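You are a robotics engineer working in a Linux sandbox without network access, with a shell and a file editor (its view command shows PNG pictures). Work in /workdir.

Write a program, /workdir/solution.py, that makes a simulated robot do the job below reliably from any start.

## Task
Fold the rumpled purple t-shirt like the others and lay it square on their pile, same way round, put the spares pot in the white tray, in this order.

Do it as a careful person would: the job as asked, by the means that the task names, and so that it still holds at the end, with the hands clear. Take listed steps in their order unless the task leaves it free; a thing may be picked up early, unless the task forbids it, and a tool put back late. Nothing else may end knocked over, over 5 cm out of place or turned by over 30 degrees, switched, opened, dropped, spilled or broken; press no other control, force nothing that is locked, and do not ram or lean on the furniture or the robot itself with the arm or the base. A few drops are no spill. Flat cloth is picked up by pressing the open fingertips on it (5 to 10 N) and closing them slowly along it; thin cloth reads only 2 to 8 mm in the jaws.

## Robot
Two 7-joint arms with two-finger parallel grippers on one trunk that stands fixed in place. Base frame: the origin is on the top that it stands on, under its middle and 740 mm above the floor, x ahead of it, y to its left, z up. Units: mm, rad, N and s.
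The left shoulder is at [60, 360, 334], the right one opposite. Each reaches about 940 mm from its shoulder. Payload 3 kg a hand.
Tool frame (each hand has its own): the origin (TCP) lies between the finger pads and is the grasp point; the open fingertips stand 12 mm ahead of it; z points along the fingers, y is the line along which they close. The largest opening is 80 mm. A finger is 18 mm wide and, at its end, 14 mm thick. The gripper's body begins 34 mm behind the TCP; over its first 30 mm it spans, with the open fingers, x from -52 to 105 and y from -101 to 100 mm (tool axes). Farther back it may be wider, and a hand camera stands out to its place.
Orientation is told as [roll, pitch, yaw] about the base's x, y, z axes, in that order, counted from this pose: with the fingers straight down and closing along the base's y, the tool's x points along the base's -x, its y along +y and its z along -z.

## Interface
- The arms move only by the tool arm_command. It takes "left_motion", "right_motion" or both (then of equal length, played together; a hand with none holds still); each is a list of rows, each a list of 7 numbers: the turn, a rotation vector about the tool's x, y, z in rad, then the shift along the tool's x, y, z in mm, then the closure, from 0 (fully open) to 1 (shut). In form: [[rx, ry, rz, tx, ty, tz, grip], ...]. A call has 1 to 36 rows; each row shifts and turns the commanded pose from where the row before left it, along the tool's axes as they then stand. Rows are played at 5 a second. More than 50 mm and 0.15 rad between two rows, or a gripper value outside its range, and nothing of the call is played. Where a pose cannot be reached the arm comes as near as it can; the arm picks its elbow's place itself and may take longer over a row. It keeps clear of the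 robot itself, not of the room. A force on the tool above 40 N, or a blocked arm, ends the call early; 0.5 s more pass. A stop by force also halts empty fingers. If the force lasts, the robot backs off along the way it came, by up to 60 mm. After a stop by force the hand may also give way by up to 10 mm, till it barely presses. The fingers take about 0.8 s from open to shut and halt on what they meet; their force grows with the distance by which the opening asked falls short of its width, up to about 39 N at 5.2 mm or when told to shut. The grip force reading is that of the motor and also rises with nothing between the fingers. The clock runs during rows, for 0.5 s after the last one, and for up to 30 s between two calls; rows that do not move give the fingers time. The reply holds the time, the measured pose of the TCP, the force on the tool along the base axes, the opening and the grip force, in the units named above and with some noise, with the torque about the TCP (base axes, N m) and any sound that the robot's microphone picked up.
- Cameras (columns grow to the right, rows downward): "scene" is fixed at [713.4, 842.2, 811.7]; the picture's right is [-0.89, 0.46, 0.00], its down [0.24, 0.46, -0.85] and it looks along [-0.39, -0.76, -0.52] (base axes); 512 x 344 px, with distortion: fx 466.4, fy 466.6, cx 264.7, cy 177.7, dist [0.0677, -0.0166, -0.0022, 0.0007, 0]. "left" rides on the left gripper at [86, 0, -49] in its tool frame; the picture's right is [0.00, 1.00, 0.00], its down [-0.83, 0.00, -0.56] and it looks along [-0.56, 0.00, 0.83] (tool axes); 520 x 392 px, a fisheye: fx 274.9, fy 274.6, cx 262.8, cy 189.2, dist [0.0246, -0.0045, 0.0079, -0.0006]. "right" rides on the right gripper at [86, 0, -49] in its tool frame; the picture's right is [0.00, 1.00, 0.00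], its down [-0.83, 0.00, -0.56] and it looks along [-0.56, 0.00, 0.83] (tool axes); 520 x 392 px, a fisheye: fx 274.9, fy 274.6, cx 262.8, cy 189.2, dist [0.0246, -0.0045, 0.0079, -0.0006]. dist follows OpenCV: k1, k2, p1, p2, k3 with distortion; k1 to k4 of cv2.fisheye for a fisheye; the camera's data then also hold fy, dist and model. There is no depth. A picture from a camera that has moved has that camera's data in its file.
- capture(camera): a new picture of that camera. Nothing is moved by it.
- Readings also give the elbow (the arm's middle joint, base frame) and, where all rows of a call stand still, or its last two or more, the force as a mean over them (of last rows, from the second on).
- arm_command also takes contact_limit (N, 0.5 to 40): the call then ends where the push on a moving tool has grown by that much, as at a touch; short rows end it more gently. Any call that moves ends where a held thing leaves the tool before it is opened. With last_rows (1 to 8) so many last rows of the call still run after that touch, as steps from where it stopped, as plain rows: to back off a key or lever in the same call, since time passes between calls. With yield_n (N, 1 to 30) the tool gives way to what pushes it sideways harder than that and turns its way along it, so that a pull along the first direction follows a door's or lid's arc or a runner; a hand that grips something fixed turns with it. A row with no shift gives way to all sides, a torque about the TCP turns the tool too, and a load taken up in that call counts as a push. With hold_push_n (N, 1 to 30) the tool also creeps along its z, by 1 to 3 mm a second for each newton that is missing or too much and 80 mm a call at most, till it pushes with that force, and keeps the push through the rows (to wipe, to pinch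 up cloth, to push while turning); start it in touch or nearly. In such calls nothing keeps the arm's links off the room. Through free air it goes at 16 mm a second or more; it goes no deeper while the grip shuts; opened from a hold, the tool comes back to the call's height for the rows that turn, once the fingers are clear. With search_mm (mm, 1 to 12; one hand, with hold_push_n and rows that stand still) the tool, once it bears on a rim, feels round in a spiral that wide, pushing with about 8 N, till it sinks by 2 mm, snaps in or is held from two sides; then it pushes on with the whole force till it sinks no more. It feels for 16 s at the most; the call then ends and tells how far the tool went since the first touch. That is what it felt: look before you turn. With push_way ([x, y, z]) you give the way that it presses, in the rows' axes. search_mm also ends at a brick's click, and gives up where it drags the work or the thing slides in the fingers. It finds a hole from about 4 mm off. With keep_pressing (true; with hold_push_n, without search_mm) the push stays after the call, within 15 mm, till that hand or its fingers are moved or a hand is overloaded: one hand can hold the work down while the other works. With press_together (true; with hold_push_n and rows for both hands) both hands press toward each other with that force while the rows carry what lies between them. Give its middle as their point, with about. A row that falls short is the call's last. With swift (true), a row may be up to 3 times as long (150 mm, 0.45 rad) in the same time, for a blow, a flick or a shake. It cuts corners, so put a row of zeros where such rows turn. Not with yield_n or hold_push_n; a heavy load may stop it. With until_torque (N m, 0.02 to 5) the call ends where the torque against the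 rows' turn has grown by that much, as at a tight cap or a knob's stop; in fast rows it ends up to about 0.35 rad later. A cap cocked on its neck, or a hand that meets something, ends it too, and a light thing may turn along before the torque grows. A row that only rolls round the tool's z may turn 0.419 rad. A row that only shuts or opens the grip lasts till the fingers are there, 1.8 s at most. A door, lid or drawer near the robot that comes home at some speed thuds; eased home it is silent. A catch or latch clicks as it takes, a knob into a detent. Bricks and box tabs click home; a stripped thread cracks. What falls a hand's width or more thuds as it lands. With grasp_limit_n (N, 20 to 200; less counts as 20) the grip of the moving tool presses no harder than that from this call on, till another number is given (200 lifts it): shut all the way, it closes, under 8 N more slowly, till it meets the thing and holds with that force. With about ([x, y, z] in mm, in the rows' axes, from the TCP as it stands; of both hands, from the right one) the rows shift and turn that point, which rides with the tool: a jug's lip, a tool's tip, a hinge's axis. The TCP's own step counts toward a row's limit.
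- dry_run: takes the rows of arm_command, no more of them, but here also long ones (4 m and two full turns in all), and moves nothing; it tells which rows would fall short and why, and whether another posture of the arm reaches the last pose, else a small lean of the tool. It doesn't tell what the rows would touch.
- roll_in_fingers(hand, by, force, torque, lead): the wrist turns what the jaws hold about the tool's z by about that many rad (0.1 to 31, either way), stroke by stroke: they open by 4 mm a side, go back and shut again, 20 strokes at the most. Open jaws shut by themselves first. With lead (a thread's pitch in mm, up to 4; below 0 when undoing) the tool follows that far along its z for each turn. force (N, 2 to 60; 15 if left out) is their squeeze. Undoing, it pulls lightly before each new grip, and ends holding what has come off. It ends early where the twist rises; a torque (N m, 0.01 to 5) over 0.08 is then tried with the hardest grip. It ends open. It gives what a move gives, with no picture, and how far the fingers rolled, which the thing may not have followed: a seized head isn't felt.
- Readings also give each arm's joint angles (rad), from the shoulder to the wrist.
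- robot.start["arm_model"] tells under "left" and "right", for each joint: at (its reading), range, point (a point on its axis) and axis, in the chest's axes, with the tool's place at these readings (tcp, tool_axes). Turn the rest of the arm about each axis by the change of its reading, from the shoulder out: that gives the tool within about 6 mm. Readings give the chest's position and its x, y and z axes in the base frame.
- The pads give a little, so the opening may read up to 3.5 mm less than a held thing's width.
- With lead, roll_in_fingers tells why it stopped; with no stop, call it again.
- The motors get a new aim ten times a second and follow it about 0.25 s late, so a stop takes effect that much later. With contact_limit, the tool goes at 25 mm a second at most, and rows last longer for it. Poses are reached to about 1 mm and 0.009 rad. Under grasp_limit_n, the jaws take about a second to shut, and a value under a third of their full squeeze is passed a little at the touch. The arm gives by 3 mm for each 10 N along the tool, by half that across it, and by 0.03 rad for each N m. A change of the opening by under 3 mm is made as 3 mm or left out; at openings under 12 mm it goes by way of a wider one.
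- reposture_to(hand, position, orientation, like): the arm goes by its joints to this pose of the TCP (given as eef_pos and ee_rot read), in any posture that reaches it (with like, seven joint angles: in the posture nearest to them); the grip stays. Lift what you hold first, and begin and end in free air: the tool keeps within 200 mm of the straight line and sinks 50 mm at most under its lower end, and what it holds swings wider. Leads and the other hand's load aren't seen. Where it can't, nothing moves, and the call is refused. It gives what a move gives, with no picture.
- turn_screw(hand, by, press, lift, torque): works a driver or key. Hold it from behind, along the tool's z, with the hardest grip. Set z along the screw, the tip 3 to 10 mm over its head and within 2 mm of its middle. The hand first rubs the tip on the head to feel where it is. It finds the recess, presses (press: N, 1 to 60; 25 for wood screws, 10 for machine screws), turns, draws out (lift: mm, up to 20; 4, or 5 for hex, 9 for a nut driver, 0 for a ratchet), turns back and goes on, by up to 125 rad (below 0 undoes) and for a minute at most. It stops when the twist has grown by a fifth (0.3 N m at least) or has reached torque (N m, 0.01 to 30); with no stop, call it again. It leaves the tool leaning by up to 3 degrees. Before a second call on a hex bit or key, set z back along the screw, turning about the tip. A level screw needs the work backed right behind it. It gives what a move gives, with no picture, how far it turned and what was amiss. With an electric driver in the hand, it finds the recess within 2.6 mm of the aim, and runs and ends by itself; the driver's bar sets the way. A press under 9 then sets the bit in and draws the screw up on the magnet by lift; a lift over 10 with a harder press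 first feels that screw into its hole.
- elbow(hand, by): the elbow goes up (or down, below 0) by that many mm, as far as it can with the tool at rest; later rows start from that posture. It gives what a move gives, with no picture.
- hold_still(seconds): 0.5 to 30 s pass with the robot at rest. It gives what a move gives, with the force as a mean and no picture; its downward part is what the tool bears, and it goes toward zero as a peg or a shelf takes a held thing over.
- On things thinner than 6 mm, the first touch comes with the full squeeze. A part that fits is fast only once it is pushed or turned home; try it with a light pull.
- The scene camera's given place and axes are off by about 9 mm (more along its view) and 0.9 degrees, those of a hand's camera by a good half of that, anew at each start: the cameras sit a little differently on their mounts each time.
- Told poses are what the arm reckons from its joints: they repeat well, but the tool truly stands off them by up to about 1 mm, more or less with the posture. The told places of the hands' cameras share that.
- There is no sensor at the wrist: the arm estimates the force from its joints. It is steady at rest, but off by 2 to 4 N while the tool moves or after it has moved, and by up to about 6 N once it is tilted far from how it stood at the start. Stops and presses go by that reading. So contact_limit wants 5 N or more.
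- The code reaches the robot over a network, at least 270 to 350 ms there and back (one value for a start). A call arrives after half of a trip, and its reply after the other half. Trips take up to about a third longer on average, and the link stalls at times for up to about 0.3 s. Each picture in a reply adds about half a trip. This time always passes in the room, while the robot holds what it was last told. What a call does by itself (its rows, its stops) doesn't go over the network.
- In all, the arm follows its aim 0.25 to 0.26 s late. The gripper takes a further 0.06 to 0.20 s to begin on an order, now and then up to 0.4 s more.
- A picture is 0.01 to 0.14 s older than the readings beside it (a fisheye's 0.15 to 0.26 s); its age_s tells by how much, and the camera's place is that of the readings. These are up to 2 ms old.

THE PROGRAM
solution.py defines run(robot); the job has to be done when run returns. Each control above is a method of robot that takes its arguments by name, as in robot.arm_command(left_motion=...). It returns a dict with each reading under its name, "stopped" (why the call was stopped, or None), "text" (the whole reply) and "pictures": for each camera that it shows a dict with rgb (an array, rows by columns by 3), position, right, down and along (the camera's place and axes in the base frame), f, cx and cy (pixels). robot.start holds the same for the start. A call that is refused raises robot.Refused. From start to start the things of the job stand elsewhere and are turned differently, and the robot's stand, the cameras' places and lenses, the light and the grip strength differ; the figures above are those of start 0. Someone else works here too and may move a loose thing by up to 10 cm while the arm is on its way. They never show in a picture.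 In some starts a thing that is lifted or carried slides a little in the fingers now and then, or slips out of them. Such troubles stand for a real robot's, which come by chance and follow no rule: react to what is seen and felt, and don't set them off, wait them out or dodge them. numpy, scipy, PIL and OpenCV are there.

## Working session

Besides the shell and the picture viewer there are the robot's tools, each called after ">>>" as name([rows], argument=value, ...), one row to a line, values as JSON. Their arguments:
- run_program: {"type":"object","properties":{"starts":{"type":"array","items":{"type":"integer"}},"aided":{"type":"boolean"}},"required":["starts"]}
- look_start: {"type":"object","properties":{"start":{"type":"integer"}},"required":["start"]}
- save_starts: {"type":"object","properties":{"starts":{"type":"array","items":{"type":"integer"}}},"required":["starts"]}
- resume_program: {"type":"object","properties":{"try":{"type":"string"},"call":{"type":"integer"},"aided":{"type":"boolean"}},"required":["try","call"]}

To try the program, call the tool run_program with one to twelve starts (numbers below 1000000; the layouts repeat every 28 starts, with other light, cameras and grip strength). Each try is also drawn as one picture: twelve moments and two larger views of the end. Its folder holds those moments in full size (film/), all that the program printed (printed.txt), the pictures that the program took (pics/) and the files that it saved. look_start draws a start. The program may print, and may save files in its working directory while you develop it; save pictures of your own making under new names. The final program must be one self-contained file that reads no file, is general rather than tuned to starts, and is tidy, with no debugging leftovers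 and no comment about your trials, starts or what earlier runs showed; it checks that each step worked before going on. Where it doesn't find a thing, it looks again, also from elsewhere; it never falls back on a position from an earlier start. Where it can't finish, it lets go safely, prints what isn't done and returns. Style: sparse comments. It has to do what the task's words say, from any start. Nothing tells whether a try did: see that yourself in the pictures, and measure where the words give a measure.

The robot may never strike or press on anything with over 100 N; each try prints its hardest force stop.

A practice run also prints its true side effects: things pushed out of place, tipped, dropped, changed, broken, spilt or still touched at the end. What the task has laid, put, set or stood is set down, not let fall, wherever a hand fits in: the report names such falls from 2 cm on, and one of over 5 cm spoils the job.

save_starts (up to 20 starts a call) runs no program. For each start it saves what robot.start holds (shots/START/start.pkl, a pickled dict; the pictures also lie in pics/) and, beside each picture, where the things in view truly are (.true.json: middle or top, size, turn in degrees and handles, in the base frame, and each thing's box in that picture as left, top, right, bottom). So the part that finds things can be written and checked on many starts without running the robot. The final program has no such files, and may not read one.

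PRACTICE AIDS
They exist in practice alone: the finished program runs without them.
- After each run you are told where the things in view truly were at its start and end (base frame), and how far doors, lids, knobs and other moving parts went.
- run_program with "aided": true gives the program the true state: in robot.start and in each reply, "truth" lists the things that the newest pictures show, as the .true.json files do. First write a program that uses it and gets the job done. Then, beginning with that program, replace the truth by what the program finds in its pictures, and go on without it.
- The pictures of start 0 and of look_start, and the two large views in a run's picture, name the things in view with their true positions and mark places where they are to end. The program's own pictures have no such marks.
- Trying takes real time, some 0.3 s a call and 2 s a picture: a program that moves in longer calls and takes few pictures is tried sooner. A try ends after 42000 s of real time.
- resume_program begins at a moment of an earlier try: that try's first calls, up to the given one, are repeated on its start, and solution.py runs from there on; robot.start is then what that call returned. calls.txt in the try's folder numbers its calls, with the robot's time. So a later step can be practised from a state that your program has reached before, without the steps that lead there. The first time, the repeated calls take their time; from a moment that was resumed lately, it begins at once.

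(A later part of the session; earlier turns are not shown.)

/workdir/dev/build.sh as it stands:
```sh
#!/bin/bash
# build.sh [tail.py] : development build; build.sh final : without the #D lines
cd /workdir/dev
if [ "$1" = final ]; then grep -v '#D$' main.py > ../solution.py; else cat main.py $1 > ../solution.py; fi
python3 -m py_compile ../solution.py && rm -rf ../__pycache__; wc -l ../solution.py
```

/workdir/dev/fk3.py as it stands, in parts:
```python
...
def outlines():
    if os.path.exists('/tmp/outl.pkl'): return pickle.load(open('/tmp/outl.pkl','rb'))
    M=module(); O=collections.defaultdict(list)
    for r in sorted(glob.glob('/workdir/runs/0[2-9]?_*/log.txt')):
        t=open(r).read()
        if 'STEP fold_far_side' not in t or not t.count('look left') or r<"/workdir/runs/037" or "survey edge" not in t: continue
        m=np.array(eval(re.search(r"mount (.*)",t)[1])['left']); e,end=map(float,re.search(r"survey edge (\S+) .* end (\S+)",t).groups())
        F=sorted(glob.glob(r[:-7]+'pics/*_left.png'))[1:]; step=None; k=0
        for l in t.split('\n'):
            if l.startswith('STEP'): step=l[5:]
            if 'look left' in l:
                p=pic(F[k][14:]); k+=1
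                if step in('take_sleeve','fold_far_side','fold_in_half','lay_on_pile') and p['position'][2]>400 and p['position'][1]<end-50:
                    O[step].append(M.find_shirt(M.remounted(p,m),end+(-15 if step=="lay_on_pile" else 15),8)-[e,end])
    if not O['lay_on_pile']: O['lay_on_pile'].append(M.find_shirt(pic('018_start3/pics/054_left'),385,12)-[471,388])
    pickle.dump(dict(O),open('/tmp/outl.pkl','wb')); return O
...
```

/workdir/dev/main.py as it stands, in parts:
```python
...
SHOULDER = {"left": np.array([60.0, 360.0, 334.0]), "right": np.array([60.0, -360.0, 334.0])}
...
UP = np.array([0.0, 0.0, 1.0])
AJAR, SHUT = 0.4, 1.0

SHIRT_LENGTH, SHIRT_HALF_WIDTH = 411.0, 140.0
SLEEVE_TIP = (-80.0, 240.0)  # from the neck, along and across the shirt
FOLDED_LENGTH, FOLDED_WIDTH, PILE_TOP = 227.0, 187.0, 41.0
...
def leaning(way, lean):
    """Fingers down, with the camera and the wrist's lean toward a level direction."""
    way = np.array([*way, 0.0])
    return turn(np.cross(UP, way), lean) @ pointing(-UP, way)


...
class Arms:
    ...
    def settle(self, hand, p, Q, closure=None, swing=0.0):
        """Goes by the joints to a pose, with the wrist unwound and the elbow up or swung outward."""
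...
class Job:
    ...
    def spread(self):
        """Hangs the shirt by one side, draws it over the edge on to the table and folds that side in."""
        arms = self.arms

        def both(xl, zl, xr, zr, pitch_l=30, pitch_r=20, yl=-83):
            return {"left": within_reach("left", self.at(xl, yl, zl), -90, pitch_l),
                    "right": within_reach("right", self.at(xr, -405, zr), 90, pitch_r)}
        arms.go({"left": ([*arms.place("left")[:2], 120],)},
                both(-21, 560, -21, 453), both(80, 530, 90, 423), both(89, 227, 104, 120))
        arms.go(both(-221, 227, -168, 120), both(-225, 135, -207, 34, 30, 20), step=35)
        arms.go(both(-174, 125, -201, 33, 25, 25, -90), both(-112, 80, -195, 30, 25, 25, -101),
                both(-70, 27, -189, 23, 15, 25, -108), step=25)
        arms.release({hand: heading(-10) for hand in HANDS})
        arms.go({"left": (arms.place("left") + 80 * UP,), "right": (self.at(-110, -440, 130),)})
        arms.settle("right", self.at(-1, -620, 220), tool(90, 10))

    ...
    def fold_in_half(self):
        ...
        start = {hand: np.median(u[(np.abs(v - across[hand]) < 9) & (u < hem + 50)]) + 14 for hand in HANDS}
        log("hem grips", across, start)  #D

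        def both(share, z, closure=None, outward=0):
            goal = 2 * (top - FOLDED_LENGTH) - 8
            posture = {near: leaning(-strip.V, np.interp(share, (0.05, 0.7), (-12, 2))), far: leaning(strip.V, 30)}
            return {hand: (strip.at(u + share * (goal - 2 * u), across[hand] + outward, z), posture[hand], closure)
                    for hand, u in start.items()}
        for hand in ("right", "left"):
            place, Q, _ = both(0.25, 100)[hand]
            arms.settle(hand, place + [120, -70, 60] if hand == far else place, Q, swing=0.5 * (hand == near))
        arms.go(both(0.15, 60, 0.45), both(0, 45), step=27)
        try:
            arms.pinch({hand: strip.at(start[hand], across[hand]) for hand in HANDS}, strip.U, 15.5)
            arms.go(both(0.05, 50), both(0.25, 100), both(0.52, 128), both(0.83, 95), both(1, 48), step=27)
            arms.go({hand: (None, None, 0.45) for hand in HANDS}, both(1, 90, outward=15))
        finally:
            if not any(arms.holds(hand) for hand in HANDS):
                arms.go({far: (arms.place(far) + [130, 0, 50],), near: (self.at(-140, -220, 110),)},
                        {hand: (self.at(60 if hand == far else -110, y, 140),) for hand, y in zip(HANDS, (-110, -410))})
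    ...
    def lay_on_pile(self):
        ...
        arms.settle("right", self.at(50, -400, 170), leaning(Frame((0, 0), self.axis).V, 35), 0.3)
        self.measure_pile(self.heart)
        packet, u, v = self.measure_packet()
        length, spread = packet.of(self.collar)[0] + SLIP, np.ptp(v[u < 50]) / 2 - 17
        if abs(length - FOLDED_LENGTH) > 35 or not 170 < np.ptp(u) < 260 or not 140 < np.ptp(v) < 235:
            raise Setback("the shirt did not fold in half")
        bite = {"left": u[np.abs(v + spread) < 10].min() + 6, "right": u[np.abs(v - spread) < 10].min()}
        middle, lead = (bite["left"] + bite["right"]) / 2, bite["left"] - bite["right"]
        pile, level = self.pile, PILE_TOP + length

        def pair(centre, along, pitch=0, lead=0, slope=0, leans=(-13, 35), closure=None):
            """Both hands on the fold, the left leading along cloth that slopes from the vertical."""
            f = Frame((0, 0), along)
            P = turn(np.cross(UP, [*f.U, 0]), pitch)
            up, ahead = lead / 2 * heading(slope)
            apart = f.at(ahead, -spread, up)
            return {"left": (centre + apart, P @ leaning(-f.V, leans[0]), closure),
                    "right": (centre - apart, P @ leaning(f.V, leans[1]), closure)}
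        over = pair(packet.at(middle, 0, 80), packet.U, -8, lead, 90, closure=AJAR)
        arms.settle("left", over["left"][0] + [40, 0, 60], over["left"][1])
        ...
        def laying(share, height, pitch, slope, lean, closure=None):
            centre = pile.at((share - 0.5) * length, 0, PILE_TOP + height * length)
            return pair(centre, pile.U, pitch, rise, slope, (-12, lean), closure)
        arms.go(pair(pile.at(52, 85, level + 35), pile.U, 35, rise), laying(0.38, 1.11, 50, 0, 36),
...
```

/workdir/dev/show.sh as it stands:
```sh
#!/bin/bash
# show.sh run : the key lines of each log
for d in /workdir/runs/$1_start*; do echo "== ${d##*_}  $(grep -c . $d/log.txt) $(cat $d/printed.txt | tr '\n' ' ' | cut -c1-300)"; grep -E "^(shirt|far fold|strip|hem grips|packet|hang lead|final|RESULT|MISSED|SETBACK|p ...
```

```bash
cd /workdir/dev; ./show.sh 040; python3 fin.py 040
```

```text
== start14  135 Not done: folding the shirt on to the pile, because a pose is out of reach (it found no way there; nothing moved). 
shirt neck [381.8, 78.6] hem [483.0, -373.0] diag 462.8 axis 83.8 near v [-98, -97, -96, -90, -88, -95, -98]
far fold 67.7 69.5 release -112.4 -60.0
strip [338.0, -308.4] 85.2 hem -42.1 -60.2 top 390.7 sides [(-85, 76), (-83, 86), (-84, 87), (-81, 87), (-76, 87), (-87, 87), (-85, 87)]
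hem grips {'left': (-62.0), 'right': (69.0)} {'left': (-42.1), 'right': (-11.7)}
RESULT FAILED folding the shirt on to the pile a pose is out of reach (it found no way there; nothing moved)
   TEXT stopped in row 6 (right hand): the force on the tool changed by as much as was asked; the commanded pose now lies on the row's line, as far along as the tool got ["stopped in row 6 (
placed at [338.0, -552.3, 29.2]
RESULT done stowing the pot
== start20  179 
shirt neck [381.8, 362.8] hem [477.0, -72.0] diag 445.1 axis 83.5 near v [-95, -102, -101, -94, -88, -95, -97]
far fold 67.4 69.6 release -110.8 -63.6
strip [340.2, -8.1] 85.1 hem -45.7 -60.0 top 374.6 sides [(-83, 86), (-89, 87), (-90, 85), (-87, 79), (-78, 80), (-85, 85), (-86, 85)]
hem grips {'right': (-65.1), 'left': (72.1)} {'left': (-36.2), 'right': (-32.4)}
packet [356.1, 147.5] length 232.1 extent 0.0 214.7 sides [(-89, 89), (-88, 88), (-87, 89), (-89, 88), (-90, 87), (-88, 85)]
hang lead -2.5 rise 18.0 corner 78.4 short 15.3 spread 71.8
final [275.2, 485.2] [1.0, -0.0] 224.2 202.0 from [277.8, 483.2]
RESULT done folding the shirt on to the pile
   TEXT stopped in row 6 (right hand): the force on the tool changed by as much as was asked; the commanded pose now lies on the row's line, as far along as the tool got ["stopped in row 6 (
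placed at [176.7, -152.1, 28.5]
RESULT done stowing the pot
== start23  179 
shirt neck [379.8, 379.0] hem [475.0, -61.0] diag 450.1 axis 83.3 near v [-96, -98, -97, -91, -86, -91, -93]
far fold 68.9 72.1 release -110.6 -60.4
strip [337.2, 4.6] 86.0 hem -44.7 -60.2 top 376.9 sides [(-85, 80), (-86, 87), (-86, 88), (-80, 87), (-74, 85), (-86, 86), (-76, 86)]
hem grips {'right': (-63.3), 'left': (70.3)} {'left': (-23.4), 'right': (-43.1)}
packet [356.1, 164.2] length 230.4 extent -0.1 212.3 sides [(-86, 86), (-86, 85), (-89, 82), (-86, 79), (-86, 79), (-89, 76)]
hang lead 8.5 rise 2.0 corner 93.8 short -2.5 spread 69.3
final [274.1, 485.3] [1.0, -0.0] 224.1 200.7 from [278.0, 485.0]
RESULT done folding the shirt on to the pile
   TEXT stopped in row 6 (right hand): the force on the tool changed by as much as was asked; the commanded pose now lies on the row's line, as far along as the tool got ["stopped in row 6 (
placed at [185.2, -126.2, 30.7]
RESULT done stowing the pot
== start24  135 Not done: folding the shirt on to the pile, because a pose is out of reach (it found no way there; nothing moved). 
shirt neck [376.8, 68.3] hem [479.0, -377.0] diag 456.9 axis 84.1 near v [-99, -99, -97, -89, -85, -93, -98]
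far fold 66.8 70.3 release -99.2 -63.0
strip [338.6, -309.0] 87.1 hem -47.4 -60.2 top 378.0 sides [(-90, 83), (-88, 89), (-86, 85), (-79, 88), (-67, 88), (-89, 88), (-77, 89)]
hem grips {'left': (-66.3), 'right': (74.4)} {'left': (-43.4), 'right': (-25.4)}
RESULT FAILED folding the shirt on to the pile a pose is out of reach (it found no way there; nothing moved)
   TEXT stopped in row 6 (right hand): the force on the tool changed by as much as was asked; the commanded pose now lies on the row's line, as far along as the tool got ["stopped in row 6 (
placed at [290.1, -514.4, 28.8]
RESULT done stowing the pot
```

View /tmp/m.png

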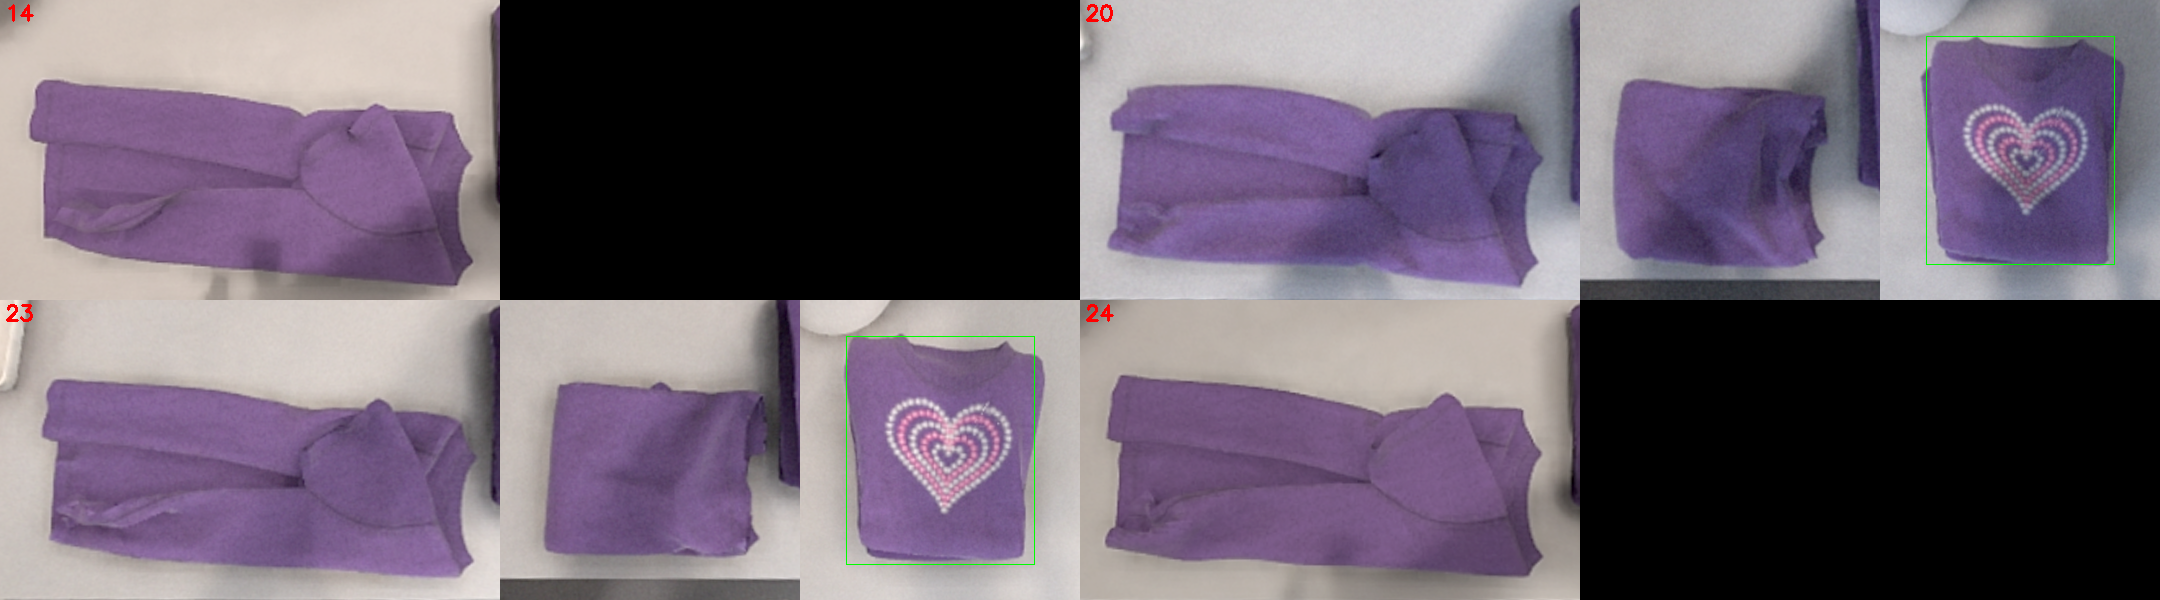

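```bash
cd /workdir/dev; sed -n '/STEP fold_in_half/,/STEP pot/p' ../runs/040_start24/log.txt | cut -c1-200 | grep -v "look \|tray" | head -14; grep -n "look left" ../runs/040_start2[03]/log.txt | tail -n 40 | cut -c1-260 | awk 'NR%1==0' | tail -22
```

```text
STEP fold_in_half
  l settle t=147.1 [405.4, -152.0, 341.5] q [0.8, 0.5, 0.1, 1.4, 0.4, 1.7, 0.8] dev 0.05 None
strip [338.67, -309.06] 87.11 hem -47.41 -60.21 top 378.04 sides [(-90, 83), (-88, 89), (-86, 85), (-79, 88), (-67, 88), (-89, 88), (-77, 89)]
hem grips {'left': np.float64(-66.37079934568985), 'right': np.float64(74.40344528682361)} {'left': np.float64(-43.40046373002953), 'right': np.float64(-25.43551153391951)}
RESULT FAILED folding the shirt on to the pile a pose is out of reach (it found no way there; nothing moved)
  r n=2 t=149.1 [454.9, -589.0, 254.7] off [-0.44, -0.1, 0.08] w 48.2 F [0.4, 0.8, 1.7] q [-0.7, -0.1, 0.2, 2.4, -0.1, 1.0, -0.8]
  r settle t=151.1 [426.0, -569.1, 361.1] q [-0.5, -0.1, 0.0, 2.0, -0.2, 1.7, -0.4] dev 0.05 None
  l n=2 t=152.3 [418.8, -151.7, 371.6] off [-0.08, 0.2, -0.41] w 47.5 F [0.4, 0.8, -0.4] q [0.8, 0.5, 0.1, 1.3, 0.4, 1.8, 0.8]
  l settle t=154.6 [426.2, 111.4, 361.2] q [0.5, -0.0, -0.1, 2.0, 0.3, 1.7, 0.4] dev 0.08 None
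  r settle t=155.8 [405.0, -569.8, 331.4] q [-0.5, -0.1, 0.0, 2.2, -0.2, 1.6, -0.4] dev 0.04 None
  r settle t=157.9 [405.0, -569.7, 331.0] q [-0.5, -0.1, 0.0, 2.2, -0.2, 1.6, -0.4] dev 0.04 None
  r settle t=160.0 [334.1, -515.9, 241.0] q [-0.4, -0.2, 0.0, 2.6, -0.2, 1.4, -0.3] dev 0.05 None
STEP pot [207.94, -661.81] [290.0, -514.0] -167.78 -20.71
../runs/040_start20/log.txt:73:   look left [([[469.0, -73.0, 8.0], [282.0, -46.0, 21.0], [417.0, 275.0, 9.0], [478.0, 240.0, -139.0]], [378.0, 353.0, 2.0], [[474.0, 334.0, -2.0], [288.0, 341.0, 10.0], [245.0, -39.0, 8.0], [469.0, -73.0, 8.0]], 47.0)]
../runs/040_start20/log.txt:78:   look left [([[469.0, -73.0, 8.0], [282.0, -46.0, 21.0], [417.0, 275.0, 9.0], [478.0, 240.0, -139.0]], [378.0, 353.0, 2.0], [[474.0, 334.0, -2.0], [288.0, 341.0, 10.0], [245.0, -39.0, 8.0], [469.0, -73.0, 8.0]], 47.0)]
../runs/040_start20/log.txt:92:   look left [([[372.0, -46.0, 27.0], [296.0, -55.0, 18.0], [419.0, 274.0, 11.0], [291.0, 276.0, 23.0]], [378.0, 352.0, 2.0], [[455.0, 345.0, 7.0], [288.0, 340.0, 9.0], [257.0, -49.0, 4.0], [417.0, -62.0, 11.0]], 43.0)]
../runs/040_start20/log.txt:112:   look left [([[393.0, 346.0, 5.0], [324.0, 359.0, 15.0], [420.0, 272.0, 6.0], [289.0, 270.0, 12.0]], [375.0, 349.0, 2.0], [[452.0, 344.0, 6.0], [290.0, 357.0, 20.0], [272.0, 162.0, 16.0], [437.0, 156.0, 12.0]], 51.0)]
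../runs/040_start20/log.txt:116:   look left [([[393.0, 346.0, 5.0], [324.0, 359.0, 15.0], [420.0, 272.0, 6.0], [289.0, 270.0, 12.0]], [375.0, 349.0, 2.0], [[452.0, 344.0, 6.0], [290.0, 357.0, 20.0], [272.0, 162.0, 16.0], [437.0, 156.0, 12.0]], 51.0)]
../runs/040_start20/log.txt:127:   look left [([[421.0, 184.0, 108.0], [420.0, 285.0, 105.0], [398.0, 180.0, 174.0], [403.0, 302.0, 177.0]], [388.0, 227.0, 98.0], [[448.0, 142.0, 121.0], [434.0, 323.0, 118.0], [381.0, 309.0, 256.0], [399.0, 148.0, 155.0]], 317
../runs/040_start20/log.txt:140:   look left [([[183.0, 429.0, 44.0], [197.0, 532.0, 60.0], [235.0, 442.0, 63.0], [234.0, 546.0, 57.0]], [166.0, 494.0, 43.0], [[386.0, 567.0, 63.0], [196.0, 588.0, 58.0], [166.0, 404.0, 54.0], [368.0, 406.0, 61.0]], 78.0)]
../runs/040_start23/log.txt:3:   look left [([[269.0, 103.0, 3.0], [211.0, 82.0, 2.0], [192.0, 153.0, 1.0], [244.0, -33.0, 2.0]], [165.0, 59.0, 2.0], [[328.0, 89.0, 15.0], [225.0, 182.0, 16.0], [106.0, 71.0, 11.0], [255.0, -36.0, 5.0]], 65.0)]
../runs/040_start23/log.txt:7:   look left [([[269.0, 103.0, 3.0], [211.0, 82.0, 2.0], [192.0, 153.0, 1.0], [244.0, -33.0, 2.0]], [165.0, 59.0, 2.0], [[328.0, 89.0, 15.0], [225.0, 182.0, 16.0], [106.0, 71.0, 11.0], [255.0, -36.0, 5.0]], 65.0)]
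../runs/040_start23/log.txt:11:   look left [([[269.0, 103.0, 3.0], [211.0, 82.0, 2.0], [192.0, 153.0, 1.0], [244.0, -33.0, 2.0]], [165.0, 59.0, 2.0], [[328.0, 89.0, 15.0], [225.0, 182.0, 16.0], [106.0, 71.0, 11.0], [255.0, -36.0, 5.0]], 65.0)]
../runs/040_start23/log.txt:15:   look left [([[269.0, 103.0, 3.0], [211.0, 82.0, 2.0], [192.0, 153.0, 1.0], [244.0, -33.0, 2.0]], [165.0, 59.0, 2.0], [[328.0, 89.0, 15.0], [225.0, 182.0, 16.0], [106.0, 71.0, 11.0], [255.0, -36.0, 5.0]], 65.0)]
../runs/040_start23/log.txt:20:   look left [([[269.0, 103.0, 3.0], [211.0, 82.0, 2.0], [192.0, 153.0, 1.0], [244.0, -33.0, 2.0]], [165.0, 59.0, 2.0], [[328.0, 89.0, 15.0], [225.0, 182.0, 16.0], [106.0, 71.0, 11.0], [255.0, -36.0, 5.0]], 65.0)]
../runs/040_start23/log.txt:29:   look left [([[269.0, 103.0, 3.0], [211.0, 82.0, 2.0], [192.0, 153.0, 1.0], [244.0, -33.0, 2.0]], [165.0, 59.0, 2.0], [[328.0, 89.0, 15.0], [225.0, 182.0, 16.0], [106.0, 71.0, 11.0], [255.0, -36.0, 5.0]], 65.0)]
../runs/040_start23/log.txt:32:   look left [([[269.0, 103.0, 3.0], [211.0, 82.0, 2.0], [192.0, 153.0, 1.0], [244.0, -33.0, 2.0]], [165.0, 59.0, 2.0], [[328.0, 89.0, 15.0], [225.0, 182.0, 16.0], [106.0, 71.0, 11.0], [255.0, -36.0, 5.0]], 65.0)]
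../runs/040_start23/log.txt:53:   look left [([[210.0, 153.0, 2.0], [221.0, -86.0, 69.0], [417.0, 162.0, 6.0], [190.0, 134.0, 1.0]], [238.0, 342.0, 2.0], [[422.0, 153.0, 4.0], [294.0, 334.0, 3.0], [188.0, 344.0, 20.0], [221.0, -86.0, 69.0]], 97.0)]
../runs/040_start23/log.txt:73:   look left [([[475.0, -58.0, 8.0], [293.0, -47.0, 6.0], [416.0, 284.0, 10.0], [481.0, 256.0, -139.0]], [377.0, 367.0, 2.0], [[474.0, 349.0, -2.0], [291.0, 363.0, 11.0], [239.0, -30.0, 3.0], [475.0, -58.0, 8.0]], 31.0)]
../runs/040_start23/log.txt:78:   look left [([[475.0, -58.0, 8.0], [293.0, -47.0, 6.0], [416.0, 284.0, 10.0], [481.0, 256.0, -139.0]], [377.0, 367.0, 2.0], [[474.0, 349.0, -2.0], [291.0, 363.0, 11.0], [239.0, -30.0, 3.0], [475.0, -58.0, 8.0]], 31.0)]
../runs/040_start23/log.txt:92:   look left [([[380.0, -33.0, 20.0], [306.0, -54.0, 6.0], [419.0, 282.0, 10.0], [278.0, 285.0, 30.0]], [377.0, 366.0, 2.0], [[446.0, 363.0, 2.0], [292.0, 362.0, 12.0], [250.0, -38.0, 13.0], [407.0, -43.0, 15.0]], 35.0)]
../runs/040_start23/log.txt:112:   look left [([[394.0, 364.0, 5.0], [342.0, 380.0, 12.0], [421.0, 278.0, 6.0], [277.0, 283.0, 17.0]], [376.0, 363.0, 2.0], [[445.0, 361.0, 1.0], [291.0, 373.0, 25.0], [275.0, 174.0, 20.0], [439.0, 160.0, 14.0]], 40.0)]
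../runs/040_start23/log.txt:116:   look left [([[394.0, 364.0, 5.0], [342.0, 380.0, 12.0], [421.0, 278.0, 6.0], [277.0, 283.0, 17.0]], [376.0, 363.0, 2.0], [[445.0, 361.0, 1.0], [291.0, 373.0, 25.0], [275.0, 174.0, 20.0], [439.0, 160.0, 14.0]], 40.0)]
../runs/040_start23/log.txt:127:   look left [([[422.0, 187.0, 95.0], [413.0, 291.0, 101.0], [390.0, 186.0, 167.0], [409.0, 302.0, 158.0]], [379.0, 246.0, 96.0], [[443.0, 160.0, 141.0], [450.0, 329.0, 125.0], [395.0, 327.0, 141.0], [390.0, 157.0, 243.0]], 317.
../runs/040_start23/log.txt:140:   look left [([[193.0, 431.0, 49.0], [197.0, 530.0, 49.0], [231.0, 440.0, 73.0], [215.0, 533.0, 58.0]], [169.0, 496.0, 43.0], [[378.0, 561.0, 63.0], [184.0, 584.0, 56.0], [166.0, 398.0, 61.0], [361.0, 403.0, 53.0]], 80.0)]
```

```bash
cd /workdir/dev; python3 - <<'E'
s=open('main.py').read()
def rep(a,b):
    global s
    assert s.count(a)==1,(s.count(a),a)
    s=s.replace(a,b)
rep('''        for hand in ("right", "left"):
            place, Q, _ = both(0.25, 100)[hand]
            arms.settle(hand, place + [120, -70, 60] if hand == far else place, Q, swing=0.5 * (hand == near))
''','''        above = both(0.25, 100)
        arms.settle(near, *above[near], swing=0.5)
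        arms.settle(far, above[far][0] + [140, -70, 60], above[far][1])
''')
rep('''both(-112, 80, -195, 30, 25, 25, -101),
                both(-70, 27, -189, 23, 15, 25, -108), step=25)''','''both(-108, 82, -193, 31, 25, 25, -101),
                both(-62, 27, -184, 23, 15, 25, -108), step=25)''')
open('main.py','w').write(s)
E
sed -i 's#r<"/workdir/runs/037"#r<"/workdir/runs/040"#' fk3.py; rm /tmp/outl.pkl;  python3 fk3.py 20 21 27 24 4 14 19; V='lay_on|half' python3 fk3.py 24 | cut -c1-200
```

```text
A survey r:side=10(s21 c2)
A lay_diagonal l:back=11(s20 c17)
A fold_far_side l:pile:cam=-0(s20 c35)
A fold_in_half arms:B-J2=41(s20 c42)
A lay_on_pile arms:B2-B=29(s20 c58)
B hang arms:B-S1=-4(s24 c10)
B lay_diagonal arms:box-B=39(s19 c18)
B take_sleeve arms:h0-B=23(s19 c19)
B spread arms:B-B=47(s19 c22)
B fold_far_side l:pile:h0=-1(s4 c34)
B fold_in_half arms:W-B1=37(s24 c42)
B lay_on_pile arms:B-B=8(s19 c58)
39 fold_in_half settle l [402,-151,341] q[0.8,0.5,0.0,1.4,0.4,1.7,0.8]
40 fold_in_half settle l [278,-245,100] q[0.7,0.7,0.6,1.8,-0.3,0.8,1.3]
41 fold_in_half settle r [548,-310,160] q[0.1,0.4,-0.1,2.0,0.1,1.3,-3.0]
42 fold_in_half  l [270,-345,45] q[0.9,1.1,0.5,1.2,-0.3,1.0,1.3] r [401,-326,45] q[0.1,0.3,-0.1,2.5,0.1,0.8,-3.1]
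43 fold_in_half  l [270,-345,16] q[0.9,1.2,0.5,1.2,-0.3,1.0,1.3] r [401,-326,16] q[0.1,0.4,-0.1,2.5,0.1,0.8,-3.1]
44 fold_in_half  l [303,57,48] q[0.4,0.3,0.3,2.7,-0.6,0.2,1.3] r [429,16,48] q[0.5,0.6,0.2,2.0,0.3,1.0,-2.6]
45 fold_in_half  l [318,56,90] q[0.2,0.1,0.6,2.7,-0.3,0.3,1.0] r [444,15,90] q[0.5,0.5,0.2,2.0,0.3,1.1,-2.6]
46 fold_in_half  l [359,-38,140] q[0.3,0.2,0.6,2.4,-0.3,0.5,1.1] r [529,-338,140] q[0.1,0.3,-0.1,2.1,0.1,1.2,-3.1]
47 lay_on_pile settle r [519,-328,170] q[0.1,0.3,-0.1,2.0,0.1,1.4,-3.1]
48 lay_on_pile  r [519,-328,170] q[0.1,0.3,-0.1,2.0,0.1,1.4,-3.1]
49 lay_on_pile settle l [387,183,311] q[0.4,-0.2,-0.1,2.3,0.2,1.6,0.3]
50 lay_on_pile  l [387,183,311] q[0.4,-0.2,-0.1,2.3,0.2,1.6,0.3]
51 lay_on_pile settle l [402,-88,341] q[0.7,0.3,0.1,1.6,0.4,1.6,0.7]
52 lay_on_pile settle l [321,-139,140] q[1.0,0.4,0.1,2.0,0.1,1.0,0.9]
53 lay_on_pile  l [281,-139,80] q[1.0,0.5,0.1,2.0,0.1,0.8,1.0] r [426,-149,80] q[0.3,0.4,0.1,2.3,0.4,1.0,-3.0]
54 lay_on_pile  l [283,-117,17] q[1.0,0.6,0.1,2.1,0.1,0.7,0.9] r [428,-127,16] q[0.3,0.6,0.1,2.2,0.4,0.9,-3.0]
55 lay_on_pile  l [353,-39,269] q[0.7,0.0,0.1,2.2,0.2,1.1,0.1] r [473,-123,267] q[0.3,0.1,0.0,2.1,0.4,1.5,-2.3]
56 lay_on_pile  l [394,1,298] q[0.7,0.0,0.1,2.1,-0.0,1.3,-0.7] r [406,-143,296] q[0.3,-0.4,0.0,2.6,0.8,1.1,-1.7]
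57 lay_on_pile  l [192,257,274] q[0.6,-0.4,-0.1,2.7,0.2,1.8,-1.3] r [192,111,259] q[0.6,0.0,0.4,2.5,1.4,1.2,-1.2]
58 lay_on_pile  l [371,257,71] q[0.5,0.3,-0.2,2.5,0.1,1.1,-1.4] r [356,111,68] q[0.6,0.6,0.2,2.1,1.3,0.8,-1.7]
59 lay_on_pile  l [440,219,220] q[0.5,0.1,-0.2,2.2,0.2,1.4,-1.0] r [430,-101,220] q[0.3,0.1,0.0,2.4,1.0,1.2,-1.7]
B hang arms:B-S1=-5(s24 c10)
B lay_diagonal arms:box-B=38(s24 c18)
B take_sleeve arms:h0-B=23(s24 c19)
B spread arms:B-B=54(s24 c22)
B fold_in_half arms:W-B1=33(s24 c44)
B lay_on_pile arms:B-B=9(s24 c58)
```

```bash
cd /workdir/dev; python3 - <<'E'
s=open('main.py').read()
def rep(a,b):
    global s
    assert s.count(a)==1,(s.count(a),a)
    s=s.replace(a,b)
rep('''        pile, level = self.pile, PILE_TOP + length

        def pair(centre, along, pitch=0, lead=0, slope=0, leans=(-13, 35), closure=None):''',
'''        pile, level = self.pile, PILE_TOP + length
        cramped = norm(packet.origin - SHOULDER["left"][:2]) < 450

        def pair(centre, along, pitch=0, lead=0, slope=0, lean=35, closure=None):''')
rep('''P @ leaning(-f.V, leans[0]), closure),''','''P @ leaning(-f.V, -13 if cramped else X), closure),''')
rep('''P @ leaning(f.V, leans[1]), closure)}''','''P @ leaning(f.V, lean), closure)}''')
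rep("return pair(centre, pile.U, pitch, rise, slope, (-12, lean), closure)","return pair(centre, pile.U, pitch, rise, slope, lean, closure)")
rep("AJAR, SHUT = 0.4, 1.0\n","AJAR, SHUT = 0.4, 1.0\nX = 0\n")
open('main.py','w').write(s)
E
for x in -5 3 10; do echo X $x; X=$x python3 fk3.py 24 4 14 19 | grep lay_on; done;  V='lay_on' python3 fk3.py 20 | cut -c1-200
```

```text
X -5
B lay_on_pile arms:B-B=16(s19 c58)
X 3
B lay_on_pile arms:B-B=33(s19 c58)
X 10
B lay_on_pile arms:B-B=48(s19 c58)
47 lay_on_pile settle r [519,-18,170] q[0.6,0.6,-0.0,1.7,0.4,1.4,-2.7]
48 lay_on_pile  r [519,-18,170] q[0.6,0.6,-0.0,1.7,0.4,1.4,-2.7]
49 lay_on_pile settle l [387,483,311] q[-0.2,-0.2,-0.0,2.3,-0.2,1.6,-0.2]
50 lay_on_pile  l [387,483,311] q[-0.2,-0.2,-0.0,2.3,-0.2,1.6,-0.2]
51 lay_on_pile settle l [402,222,341] q[0.3,-0.2,0.0,2.2,0.2,1.7,0.3]
52 lay_on_pile settle l [322,164,140] q[0.7,-0.1,-0.1,2.8,-0.0,0.8,0.6]
53 lay_on_pile  l [282,164,80] q[0.7,-0.0,-0.0,2.9,0.0,0.5,0.6] r [427,154,80] q[0.7,0.8,0.1,1.6,0.5,1.1,-2.6]
54 lay_on_pile  l [284,186,17] q[0.7,0.2,-0.0,2.9,0.1,0.3,0.5] r [429,176,16] q[0.7,0.9,0.1,1.5,0.5,1.1,-2.6]
55 lay_on_pile  l [353,261,283] q[0.4,-0.5,-0.1,2.7,0.0,1.3,-0.3] r [473,177,281] q[0.8,0.6,0.0,1.3,0.6,1.5,-1.8]
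56 lay_on_pile  l [394,301,312] q[0.5,-0.5,-0.2,2.6,-0.3,1.3,-1.1] r [406,157,310] q[0.9,0.1,-0.0,2.1,0.8,0.8,-1.3]
57 lay_on_pile  l [186,557,280] q[0.2,-0.5,-0.6,2.7,-0.7,1.9,-1.7] r [186,411,281] q[1.0,0.7,0.3,1.5,1.2,1.0,-0.7]
58 lay_on_pile  l [368,557,71] q[0.3,0.4,-0.6,2.5,-0.3,0.9,-1.8] r [369,411,72] q[1.0,1.2,0.1,1.0,1.1,0.9,-1.0]
59 lay_on_pile  l [440,519,220] q[0.4,0.1,-0.7,2.2,-0.1,1.4,-1.5] r [430,199,220] q[0.7,0.5,0.1,1.9,1.2,0.9,-1.3]
A survey r:side=13(s20 c2)
A lay_diagonal l:back=10(s20 c17)
A fold_far_side l:pile:cam=-0(s20 c35)
A fold_in_half arms:B-J2=41(s20 c42)
A lay_on_pile arms:B2-B=26(s20 c58)
```

```bash
cd /workdir/dev; python3 - <<'E'
s=open('main.py').read()
def rep(a,b):
    global s
    assert s.count(a)==1,(s.count(a),a)
    s=s.replace(a,b)
rep('''        cramped = norm(packet.origin - SHOULDER["left"][:2]) < 450
''','''        left_lean = np.interp(norm(packet.origin - SHOULDER["left"][:2]), (420, 540), (-13, 6))
''')
rep('-13 if cramped else X','left_lean')
rep("X = 0\n","")
open('main.py','w').write(s)
E
python3 fk3.py 24 4 14 19 20 | grep lay_on; ./build.sh
```

```text
A lay_on_pile arms:B-J2=30(s20 c57)
B lay_on_pile arms:B-B=39(s19 c58)
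1029 ../solution.py
```

>>> run_program(starts=[24,14,4,7,21,27], aided=true)

```text
start 24: the program ran to its end; ended at 253 s after 109 calls; force stops 0; side effects: none; picture: runs/041_start24/film.png
truly, at the start (base frame, mm): purple t-shirt middle [278.0, -185.0, 22.0], its own corners (two of the hem, then the upper outer ends) [[334.0, -183.0, 3.0], [272.0, -189.0, 2.0], [272.0, -115.0, 1.0], [274.0, -308.0, 2.0]], the middle of its top edge [222.0, -199.0, 2.0], 22% lying open; spares pot middle [211.0, -659.0, 17.0], turned 98.0 degrees; order tray top [289.0, -513.0, 4.0], turned 70.0 degrees; white tray middle [289.0, -513.0, 11.0], turned 70.0 degrees
truly, at the end (base frame, mm): purple t-shirt middle [277.0, 183.0, 56.0], its own corners (two of the hem, then the upper outer ends) [[170.0, 102.0, 40.0], [182.0, 231.0, 44.0], [238.0, 138.0, 69.0], [212.0, 222.0, 54.0]], the middle of its top edge [171.0, 191.0, 43.0], 26% lying open; spares pot middle [287.0, -514.0, 21.0], turned 98.0 degrees; order tray top [289.0, -513.0, 4.0], turned 70.0 degrees; white tray middle [289.0, -513.0, 11.0], turned 70.0 degrees; folded purple t-shirt middle [275.0, 185.0, 31.0], turned 91.0 degrees; folded purple t-shirt middle [265.0, 181.0, 10.0], turned 89.0 degrees

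start 14: the program ran to its end; ended at 281 s after 126 calls; force stops 0; side effects: none; picture: runs/041_start14/film.png
truly, at the start (base frame, mm): purple t-shirt middle [300.0, -230.0, 22.0], its own corners (two of the hem, then the upper outer ends) [[355.0, -222.0, 3.0], [295.0, -234.0, 2.0], [286.0, -161.0, 1.0], [310.0, -352.0, 2.0]], the middle of its top edge [246.0, -251.0, 2.0], 22% lying open; spares pot middle [153.0, -620.0, 17.0], turned 41.0 degrees; order tray top [336.0, -552.0, 4.0], turned 117.0 degrees; white tray middle [336.0, -552.0, 11.0], turned 117.0 degrees
truly, at the end (base frame, mm): purple t-shirt middle [282.0, 192.0, 55.0], its own corners (two of the hem, then the upper outer ends) [[175.0, 129.0, 49.0], [173.0, 260.0, 38.0], [243.0, 137.0, 60.0], [220.0, 237.0, 58.0]], the middle of its top edge [180.0, 204.0, 46.0], 26% lying open; spares pot middle [333.0, -554.0, 21.0], turned 32.0 degrees; order tray top [336.0, -552.0, 4.0], turned 117.0 degrees; white tray middle [336.0, -552.0, 11.0], turned 117.0 degrees; folded purple t-shirt middle [275.0, 185.0, 31.0], turned 91.0 degrees; folded purple t-shirt middle [265.0, 181.0, 10.0], turned 89.0 degrees

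start 4: the program ran to its end; ended at 188 s after 81 calls; force stops 1, the hardest at 48 N; side effects: none; picture: runs/041_start4/film.png
truly, at the start (base frame, mm): purple t-shirt middle [252.0, -136.0, 22.0], its own corners (two of the hem, then the upper outer ends) [[303.0, -112.0, 3.0], [248.0, -142.0, 2.0], [219.0, -74.0, 1.0], [297.0, -250.0, 2.0]], the middle of its top edge [207.0, -171.0, 2.0], 22% lying open; spares pot middle [251.0, -412.0, 17.0], turned -67.0 degrees; order tray top [132.0, -645.0, 4.0], turned 135.0 degrees; white tray middle [132.0, -645.0, 11.0], turned 135.0 degrees
truly, at the end (base frame, mm): purple t-shirt middle [377.0, -143.0, -3.0], its own corners (two of the hem, then the upper outer ends) [[475.0, -370.0, 15.0], [304.0, -356.0, 24.0], [423.0, -33.0, 10.0], [478.0, -59.0, -136.0]], the middle of its top edge [373.0, 48.0, 2.0], 60% lying open; spares pot middle [129.0, -646.0, 21.0], turned -67.0 degrees; order tray top [132.0, -645.0, 4.0], turned 135.0 degrees; white tray middle [132.0, -645.0, 11.0], turned 135.0 degrees; folded purple t-shirt middle [275.0, 185.0, 31.0], turned 91.0 degrees; folded purple t-shirt middle [265.0, 181.0, 10.0], turned 89.0 degrees
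Not done: folding the shirt on to the pile, because a move ended early (stopped in row 10 (right hand): the force on the tool passed its limit at 48 N (the readings are from after the stop); the commanded pose is now the measured one).

start 7: the program ran to its end; ended at 259 s after 113 calls; force stops 0; side effects: none; picture: runs/041_start7/film.png
truly, at the start (base frame, mm): purple t-shirt middle [321.0, -172.0, 22.0], its own corners (two of the hem, then the upper outer ends) [[367.0, -140.0, 3.0], [318.0, -179.0, 2.0], [277.0, -118.0, 1.0], [386.0, -277.0, 2.0]], the middle of its top edge [283.0, -215.0, 2.0], 22% lying open; spares pot middle [137.0, -615.0, 17.0], turned -33.0 degrees; order tray top [338.0, -449.0, 4.0], turned -4.0 degrees
truly, at the end (base frame, mm): purple t-shirt middle [279.0, 184.0, 57.0], its own corners (two of the hem, then the upper outer ends) [[182.0, 100.0, 37.0], [200.0, 227.0, 43.0], [234.0, 136.0, 75.0], [226.0, 227.0, 52.0]], the middle of its top edge [168.0, 195.0, 43.0], 27% lying open; spares pot middle [337.0, -450.0, 21.0], turned -33.0 degrees; order tray top [338.0, -449.0, 4.0], turned -4.0 degrees; white tray middle [338.0, -449.0, 11.0], turned -4.0 degrees; folded purple t-shirt middle [277.0, 184.0, 31.0], turned 92.0 degrees; folded purple t-shirt middle [266.0, 180.0, 10.0], turned 89.0 degrees

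start 21: the program ran to its end; ended at 268 s after 113 calls; force stops 0; side effects: none; picture: runs/041_start21/film.png
truly, at the start (base frame, mm): purple t-shirt middle [277.0, 157.0, 22.0], its own corners (two of the hem, then the upper outer ends) [[322.0, 189.0, 3.0], [274.0, 150.0, 2.0], [233.0, 211.0, 1.0], [343.0, 53.0, 2.0]], the middle of its top edge [239.0, 113.0, 2.0], 22% lying open; spares pot middle [104.0, -213.0, 17.0], turned 63.0 degrees; order tray top [321.0, -135.0, 4.0], turned 125.0 degrees; white tray middle [321.0, -135.0, 11.0], turned 125.0 degrees
truly, at the end (base frame, mm): purple t-shirt middle [272.0, 482.0, 54.0], its own corners (two of the hem, then the upper outer ends) [[208.0, 382.0, 8.0], [199.0, 553.0, 43.0], [224.0, 435.0, 63.0], [204.0, 495.0, 49.0]], the middle of its top edge [160.0, 493.0, 41.0], 30% lying open; spares pot middle [323.0, -142.0, 21.0], turned 12.0 degrees; order tray top [321.0, -135.0, 4.0], turned 125.0 degrees; white tray middle [321.0, -135.0, 11.0], turned 125.0 degrees; folded purple t-shirt middle [277.0, 485.0, 31.0], turned 91.0 degrees; folded purple t-shirt middle [266.0, 481.0, 10.0], turned 88.0 degrees
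Not done: folding the shirt on to the pile, because it does not lie square on the pile.

start 27: the program ran to its end; ended at 271 s after 109 calls; force stops 0; side effects: none; picture: runs/041_start27/film.png
truly, at the start (base frame, mm): purple t-shirt middle [306.0, 72.0, 22.0], its own corners (two of the hem, then the upper outer ends) [[361.0, 72.0, 3.0], [300.0, 68.0, 2.0], [302.0, 142.0, 1.0], [297.0, -51.0, 2.0]], the middle of its top edge [249.0, 59.0, 2.0], 22% lying open; spares pot middle [245.0, -368.0, 17.0], turned -82.0 degrees; order tray top [205.0, -147.0, 4.0], turned 155.0 degrees; white tray middle [205.0, -147.0, 11.0], turned 155.0 degrees
truly, at the end (base frame, mm): purple t-shirt middle [273.0, 483.0, 55.0], its own corners (two of the hem, then the upper outer ends) [[199.0, 428.0, 43.0], [207.0, 524.0, 43.0], [224.0, 431.0, 70.0], [212.0, 521.0, 49.0]], the middle of its top edge [158.0, 480.0, 40.0], 27% lying open; spares pot middle [201.0, -148.0, 21.0], turned -81.0 degrees; order tray top [205.0, -147.0, 4.0], turned 155.0 degrees; white tray middle [205.0, -147.0, 11.0], turned 155.0 degrees; folded purple t-shirt middle [275.0, 485.0, 31.0], turned 91.0 degrees; folded purple t-shirt middle [265.0, 481.0, 10.0], turned 89.0 degrees
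```

```bash
cd /workdir/dev; W=170 ./show.sh 041; python3 fin.py 041
```

```text
== start14  201 
shirt neck [386.9, 75.5] hem [480.0, -377.0] diag 462.0 axis 82.8 near v [-93, -95, -94, -88, -86, -95, -96]
far fold 71.5 69.8 release -108.2 -56.7
strip [341.8, -306.0] 85.5 hem -44.0 -60.3 top 386.1 sides [(-84, 83), (-86, 84), (-86, 81), (-82, 79), (-79, 83), (-87, 85), (-82, 88)]
hem grips {'left': (-62.9), 'right': (69.9)} {'left': (-38.7), 'right': (-27.8)}
packet [356.4, -139.3] length 232.8 extent 0.0 215.4 sides [(-88, 87), (-86, 89), (-91, 91), (-85, 91), (-85, 89), (-83, 84)]
hang lead 11.5 rise 0.1 corner 97.0 short -4.4 spread 70.5
final [273.3, 194.4] [1.0, -0.0] 231.6 204.7 from [278.5, 184.5]
RESULT done folding the shirt on to the pile
   TEXT stopped in row 7 (right hand): the held thing left the tool; the commanded pose is now the measured one ['stopped in row 7 (right hand): the held thing left the t
SETBACK a move ended early (stopped in row 7 (right hand): the held thing left the tool; the commanded pose is now the measured one)
   TEXT stopped in row 6 (right hand): the force on the tool changed by as much as was asked; the commanded pose now lies on the row's line, as far along as the tool got 
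placed at [335.2, -554.3, 28.2]
RESULT done stowing the pot
== start21  183 Not done: folding the shirt on to the pile, because it does not lie square on the pile. 
shirt neck [371.8, 379.6] hem [478.0, -56.0] diag 448.4 axis 84.8 near v [-79, -88, -85, -81, -77, -81, -83]
far fold 79.6 84.6 release -104.8 -37.9
strip [349.1, 5.7] 86.1 hem -46.4 -59.8 top 375.3 sides [(-81, 80), (-89, 89), (-87, 87), (-85, 85), (-79, 84), (-84, 84), (-84, 84)]
hem grips {'right': (-66.2), 'left': (73.2)} {'left': (-19.0), 'right': (-34.4)}
packet [360.3, 170.2] length 224.4 extent 0.0 206.2 sides [(-90, 89), (-88, 91), (-84, 91), (-83, 89), (-83, 88), (-80, 84)]
hang lead 11.3 rise 2.0 corner 95.1 short -0.1 spread 73.0
final [273.7, 480.0] [1.0, -0.0] 228.4 220.8 from [279.0, 484.1]
RESULT FAILED folding the shirt on to the pile it does not lie square on the pile
   TEXT stopped in row 6 (right hand): the force on the tool changed by as much as was asked; the commanded pose now lies on the row's line, as far along as the tool got 
placed at [322.1, -141.8, 29.8]
RESULT done stowing the pot
== start24  179 
shirt neck [387.9, 64.5] hem [479.0, -377.0] diag 450.8 axis 82.8 near v [-97, -100, -96, -90, -88, -95, -96]
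far fold 66.3 70.8 release -109.5 -60.7
strip [336.3, -311.6] 83.7 hem -42.8 -60.2 top 381.3 sides [(-80, 79), (-85, 86), (-84, 87), (-79, 85), (-79, 85), (-86, 86), (-83, 86)]
hem grips {'left': (-61.9), 'right': (69.0)} {'left': (-44.9), 'right': (-19.5)}
packet [353.4, -147.0] length 229.9 extent -0.2 216.8 sides [(-84, 84), (-83, 84), (-84, 86), (-87, 86), (-85, 86), (-74, 84)]
hang lead 7.7 rise 2.0 corner 91.1 short -2.2 spread 66.9
final [274.2, 176.5] [1.0, -0.0] 229.1 206.2 from [278.7, 183.2]
RESULT done folding the shirt on to the pile
   TEXT stopped in row 6 (right hand): the force on the tool changed by as much as was asked; the commanded pose now lies on the row's line, as far along as the tool got 
placed at [290.2, -513.8, 28.6]
RESULT done stowing the pot
== start27  179 
shirt neck [370.9, 369.7] hem [459.0, -66.0] diag 444.5 axis 82.6 near v [-74, -81, -80, -77, -73, -83, -87]
far fold 85.8 80.4 release -107.8 -50.9
strip [336.8, 1.0] 85.1 hem -47.8 -59.9 top 370.8 sides [(-76, 78), (-82, 83), (-82, 80), (-80, 80), (-75, 80), (-82, 82), (-84, 85)]
hem grips {'right': (-60.1), 'left': (67.1)} {'left': (-34.2), 'right': (-33.6)}
packet [352.7, 152.6] length 232.4 extent 0.0 218.4 sides [(-82, 82), (-81, 81), (-81, 81), (-84, 80), (-85, 81), (-84, 82)]
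hang lead 3.4 rise -5.5 corner 95.4 short -8.7 spread 64.6
final [271.3, 481.6] [1.0, 0.0] 227.8 197.9 from [278.1, 483.9]
RESULT done folding the shirt on to the pile
   TEXT stopped in row 6 (right hand): the force on the tool changed by as much as was asked; the commanded pose now lies on the row's line, as far along as the tool got 
placed at [204.0, -148.2, 29.1]
RESULT done stowing the pot
== start4  129 Not done: folding the shirt on to the pile, because a move ended early (stopped in row 10 (right hand): the force on the tool passed its limit at 48 N (the readings are from after the stop); the commanded pose is now the measured one). 
shirt neck [372.9, 58.6] hem [461.0, -373.0] diag 440.5 axis 82.7 near v [-76, -90, -87, -80, -77, -85, -87]
far fold 78.1 80.2 release -102.4 -49.1
   TEXT stopped in row 10 (right hand): the force on the tool passed its limit at 48 N (the readings are from after the stop); the commanded pose is now the measured one 
RESULT FAILED folding the shirt on to the pile a move ended early (stopped in row 10 (right hand): the force on the tool passed its limit at 48 N (the readings are from a
   TEXT stopped in row 6 (right hand): the force on the tool changed by as much as was asked; the commanded pose now lies on the row's line, as far along as the tool got 
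placed at [132.1, -645.7, 29.5]
RESULT done stowing the pot
== start7  183 
shirt neck [370.8, 65.5] hem [485.0, -364.0] diag 444.4 axis 86.0 near v [-92, -98, -92, -83, -79, -85, -84]
far fold 67.5 80.2 release -109.1 -48.2
strip [345.3, -304.5] 85.7 hem -45.2 -60.0 top 373.2 sides [(-79, 77), (-85, 86), (-83, 88), (-79, 88), (-78, 86), (-85, 85), (-84, 88)]
hem grips {'left': (-62.7), 'right': (69.7)} {'left': (-41.2), 'right': (-13.9)}
packet [359.2, -141.8] length 223.8 extent -0.0 213.7 sides [(-88, 87), (-85, 88), (-83, 86), (-85, 85), (-87, 85), (-76, 83)]
hang lead 3.4 rise 9.6 corner 83.6 short 8.8 spread 70.5
final [276.4, 181.0] [1.0, -0.0] 226.2 197.8 from [278.4, 183.9]
RESULT done folding the shirt on to the pile
   TEXT stopped in row 6 (right hand): the force on the tool changed by as much as was asked; the commanded pose now lies on the row's line, as far along as the tool got 
placed at [338.3, -450.2, 28.8]
RESULT done stowing the pot
```

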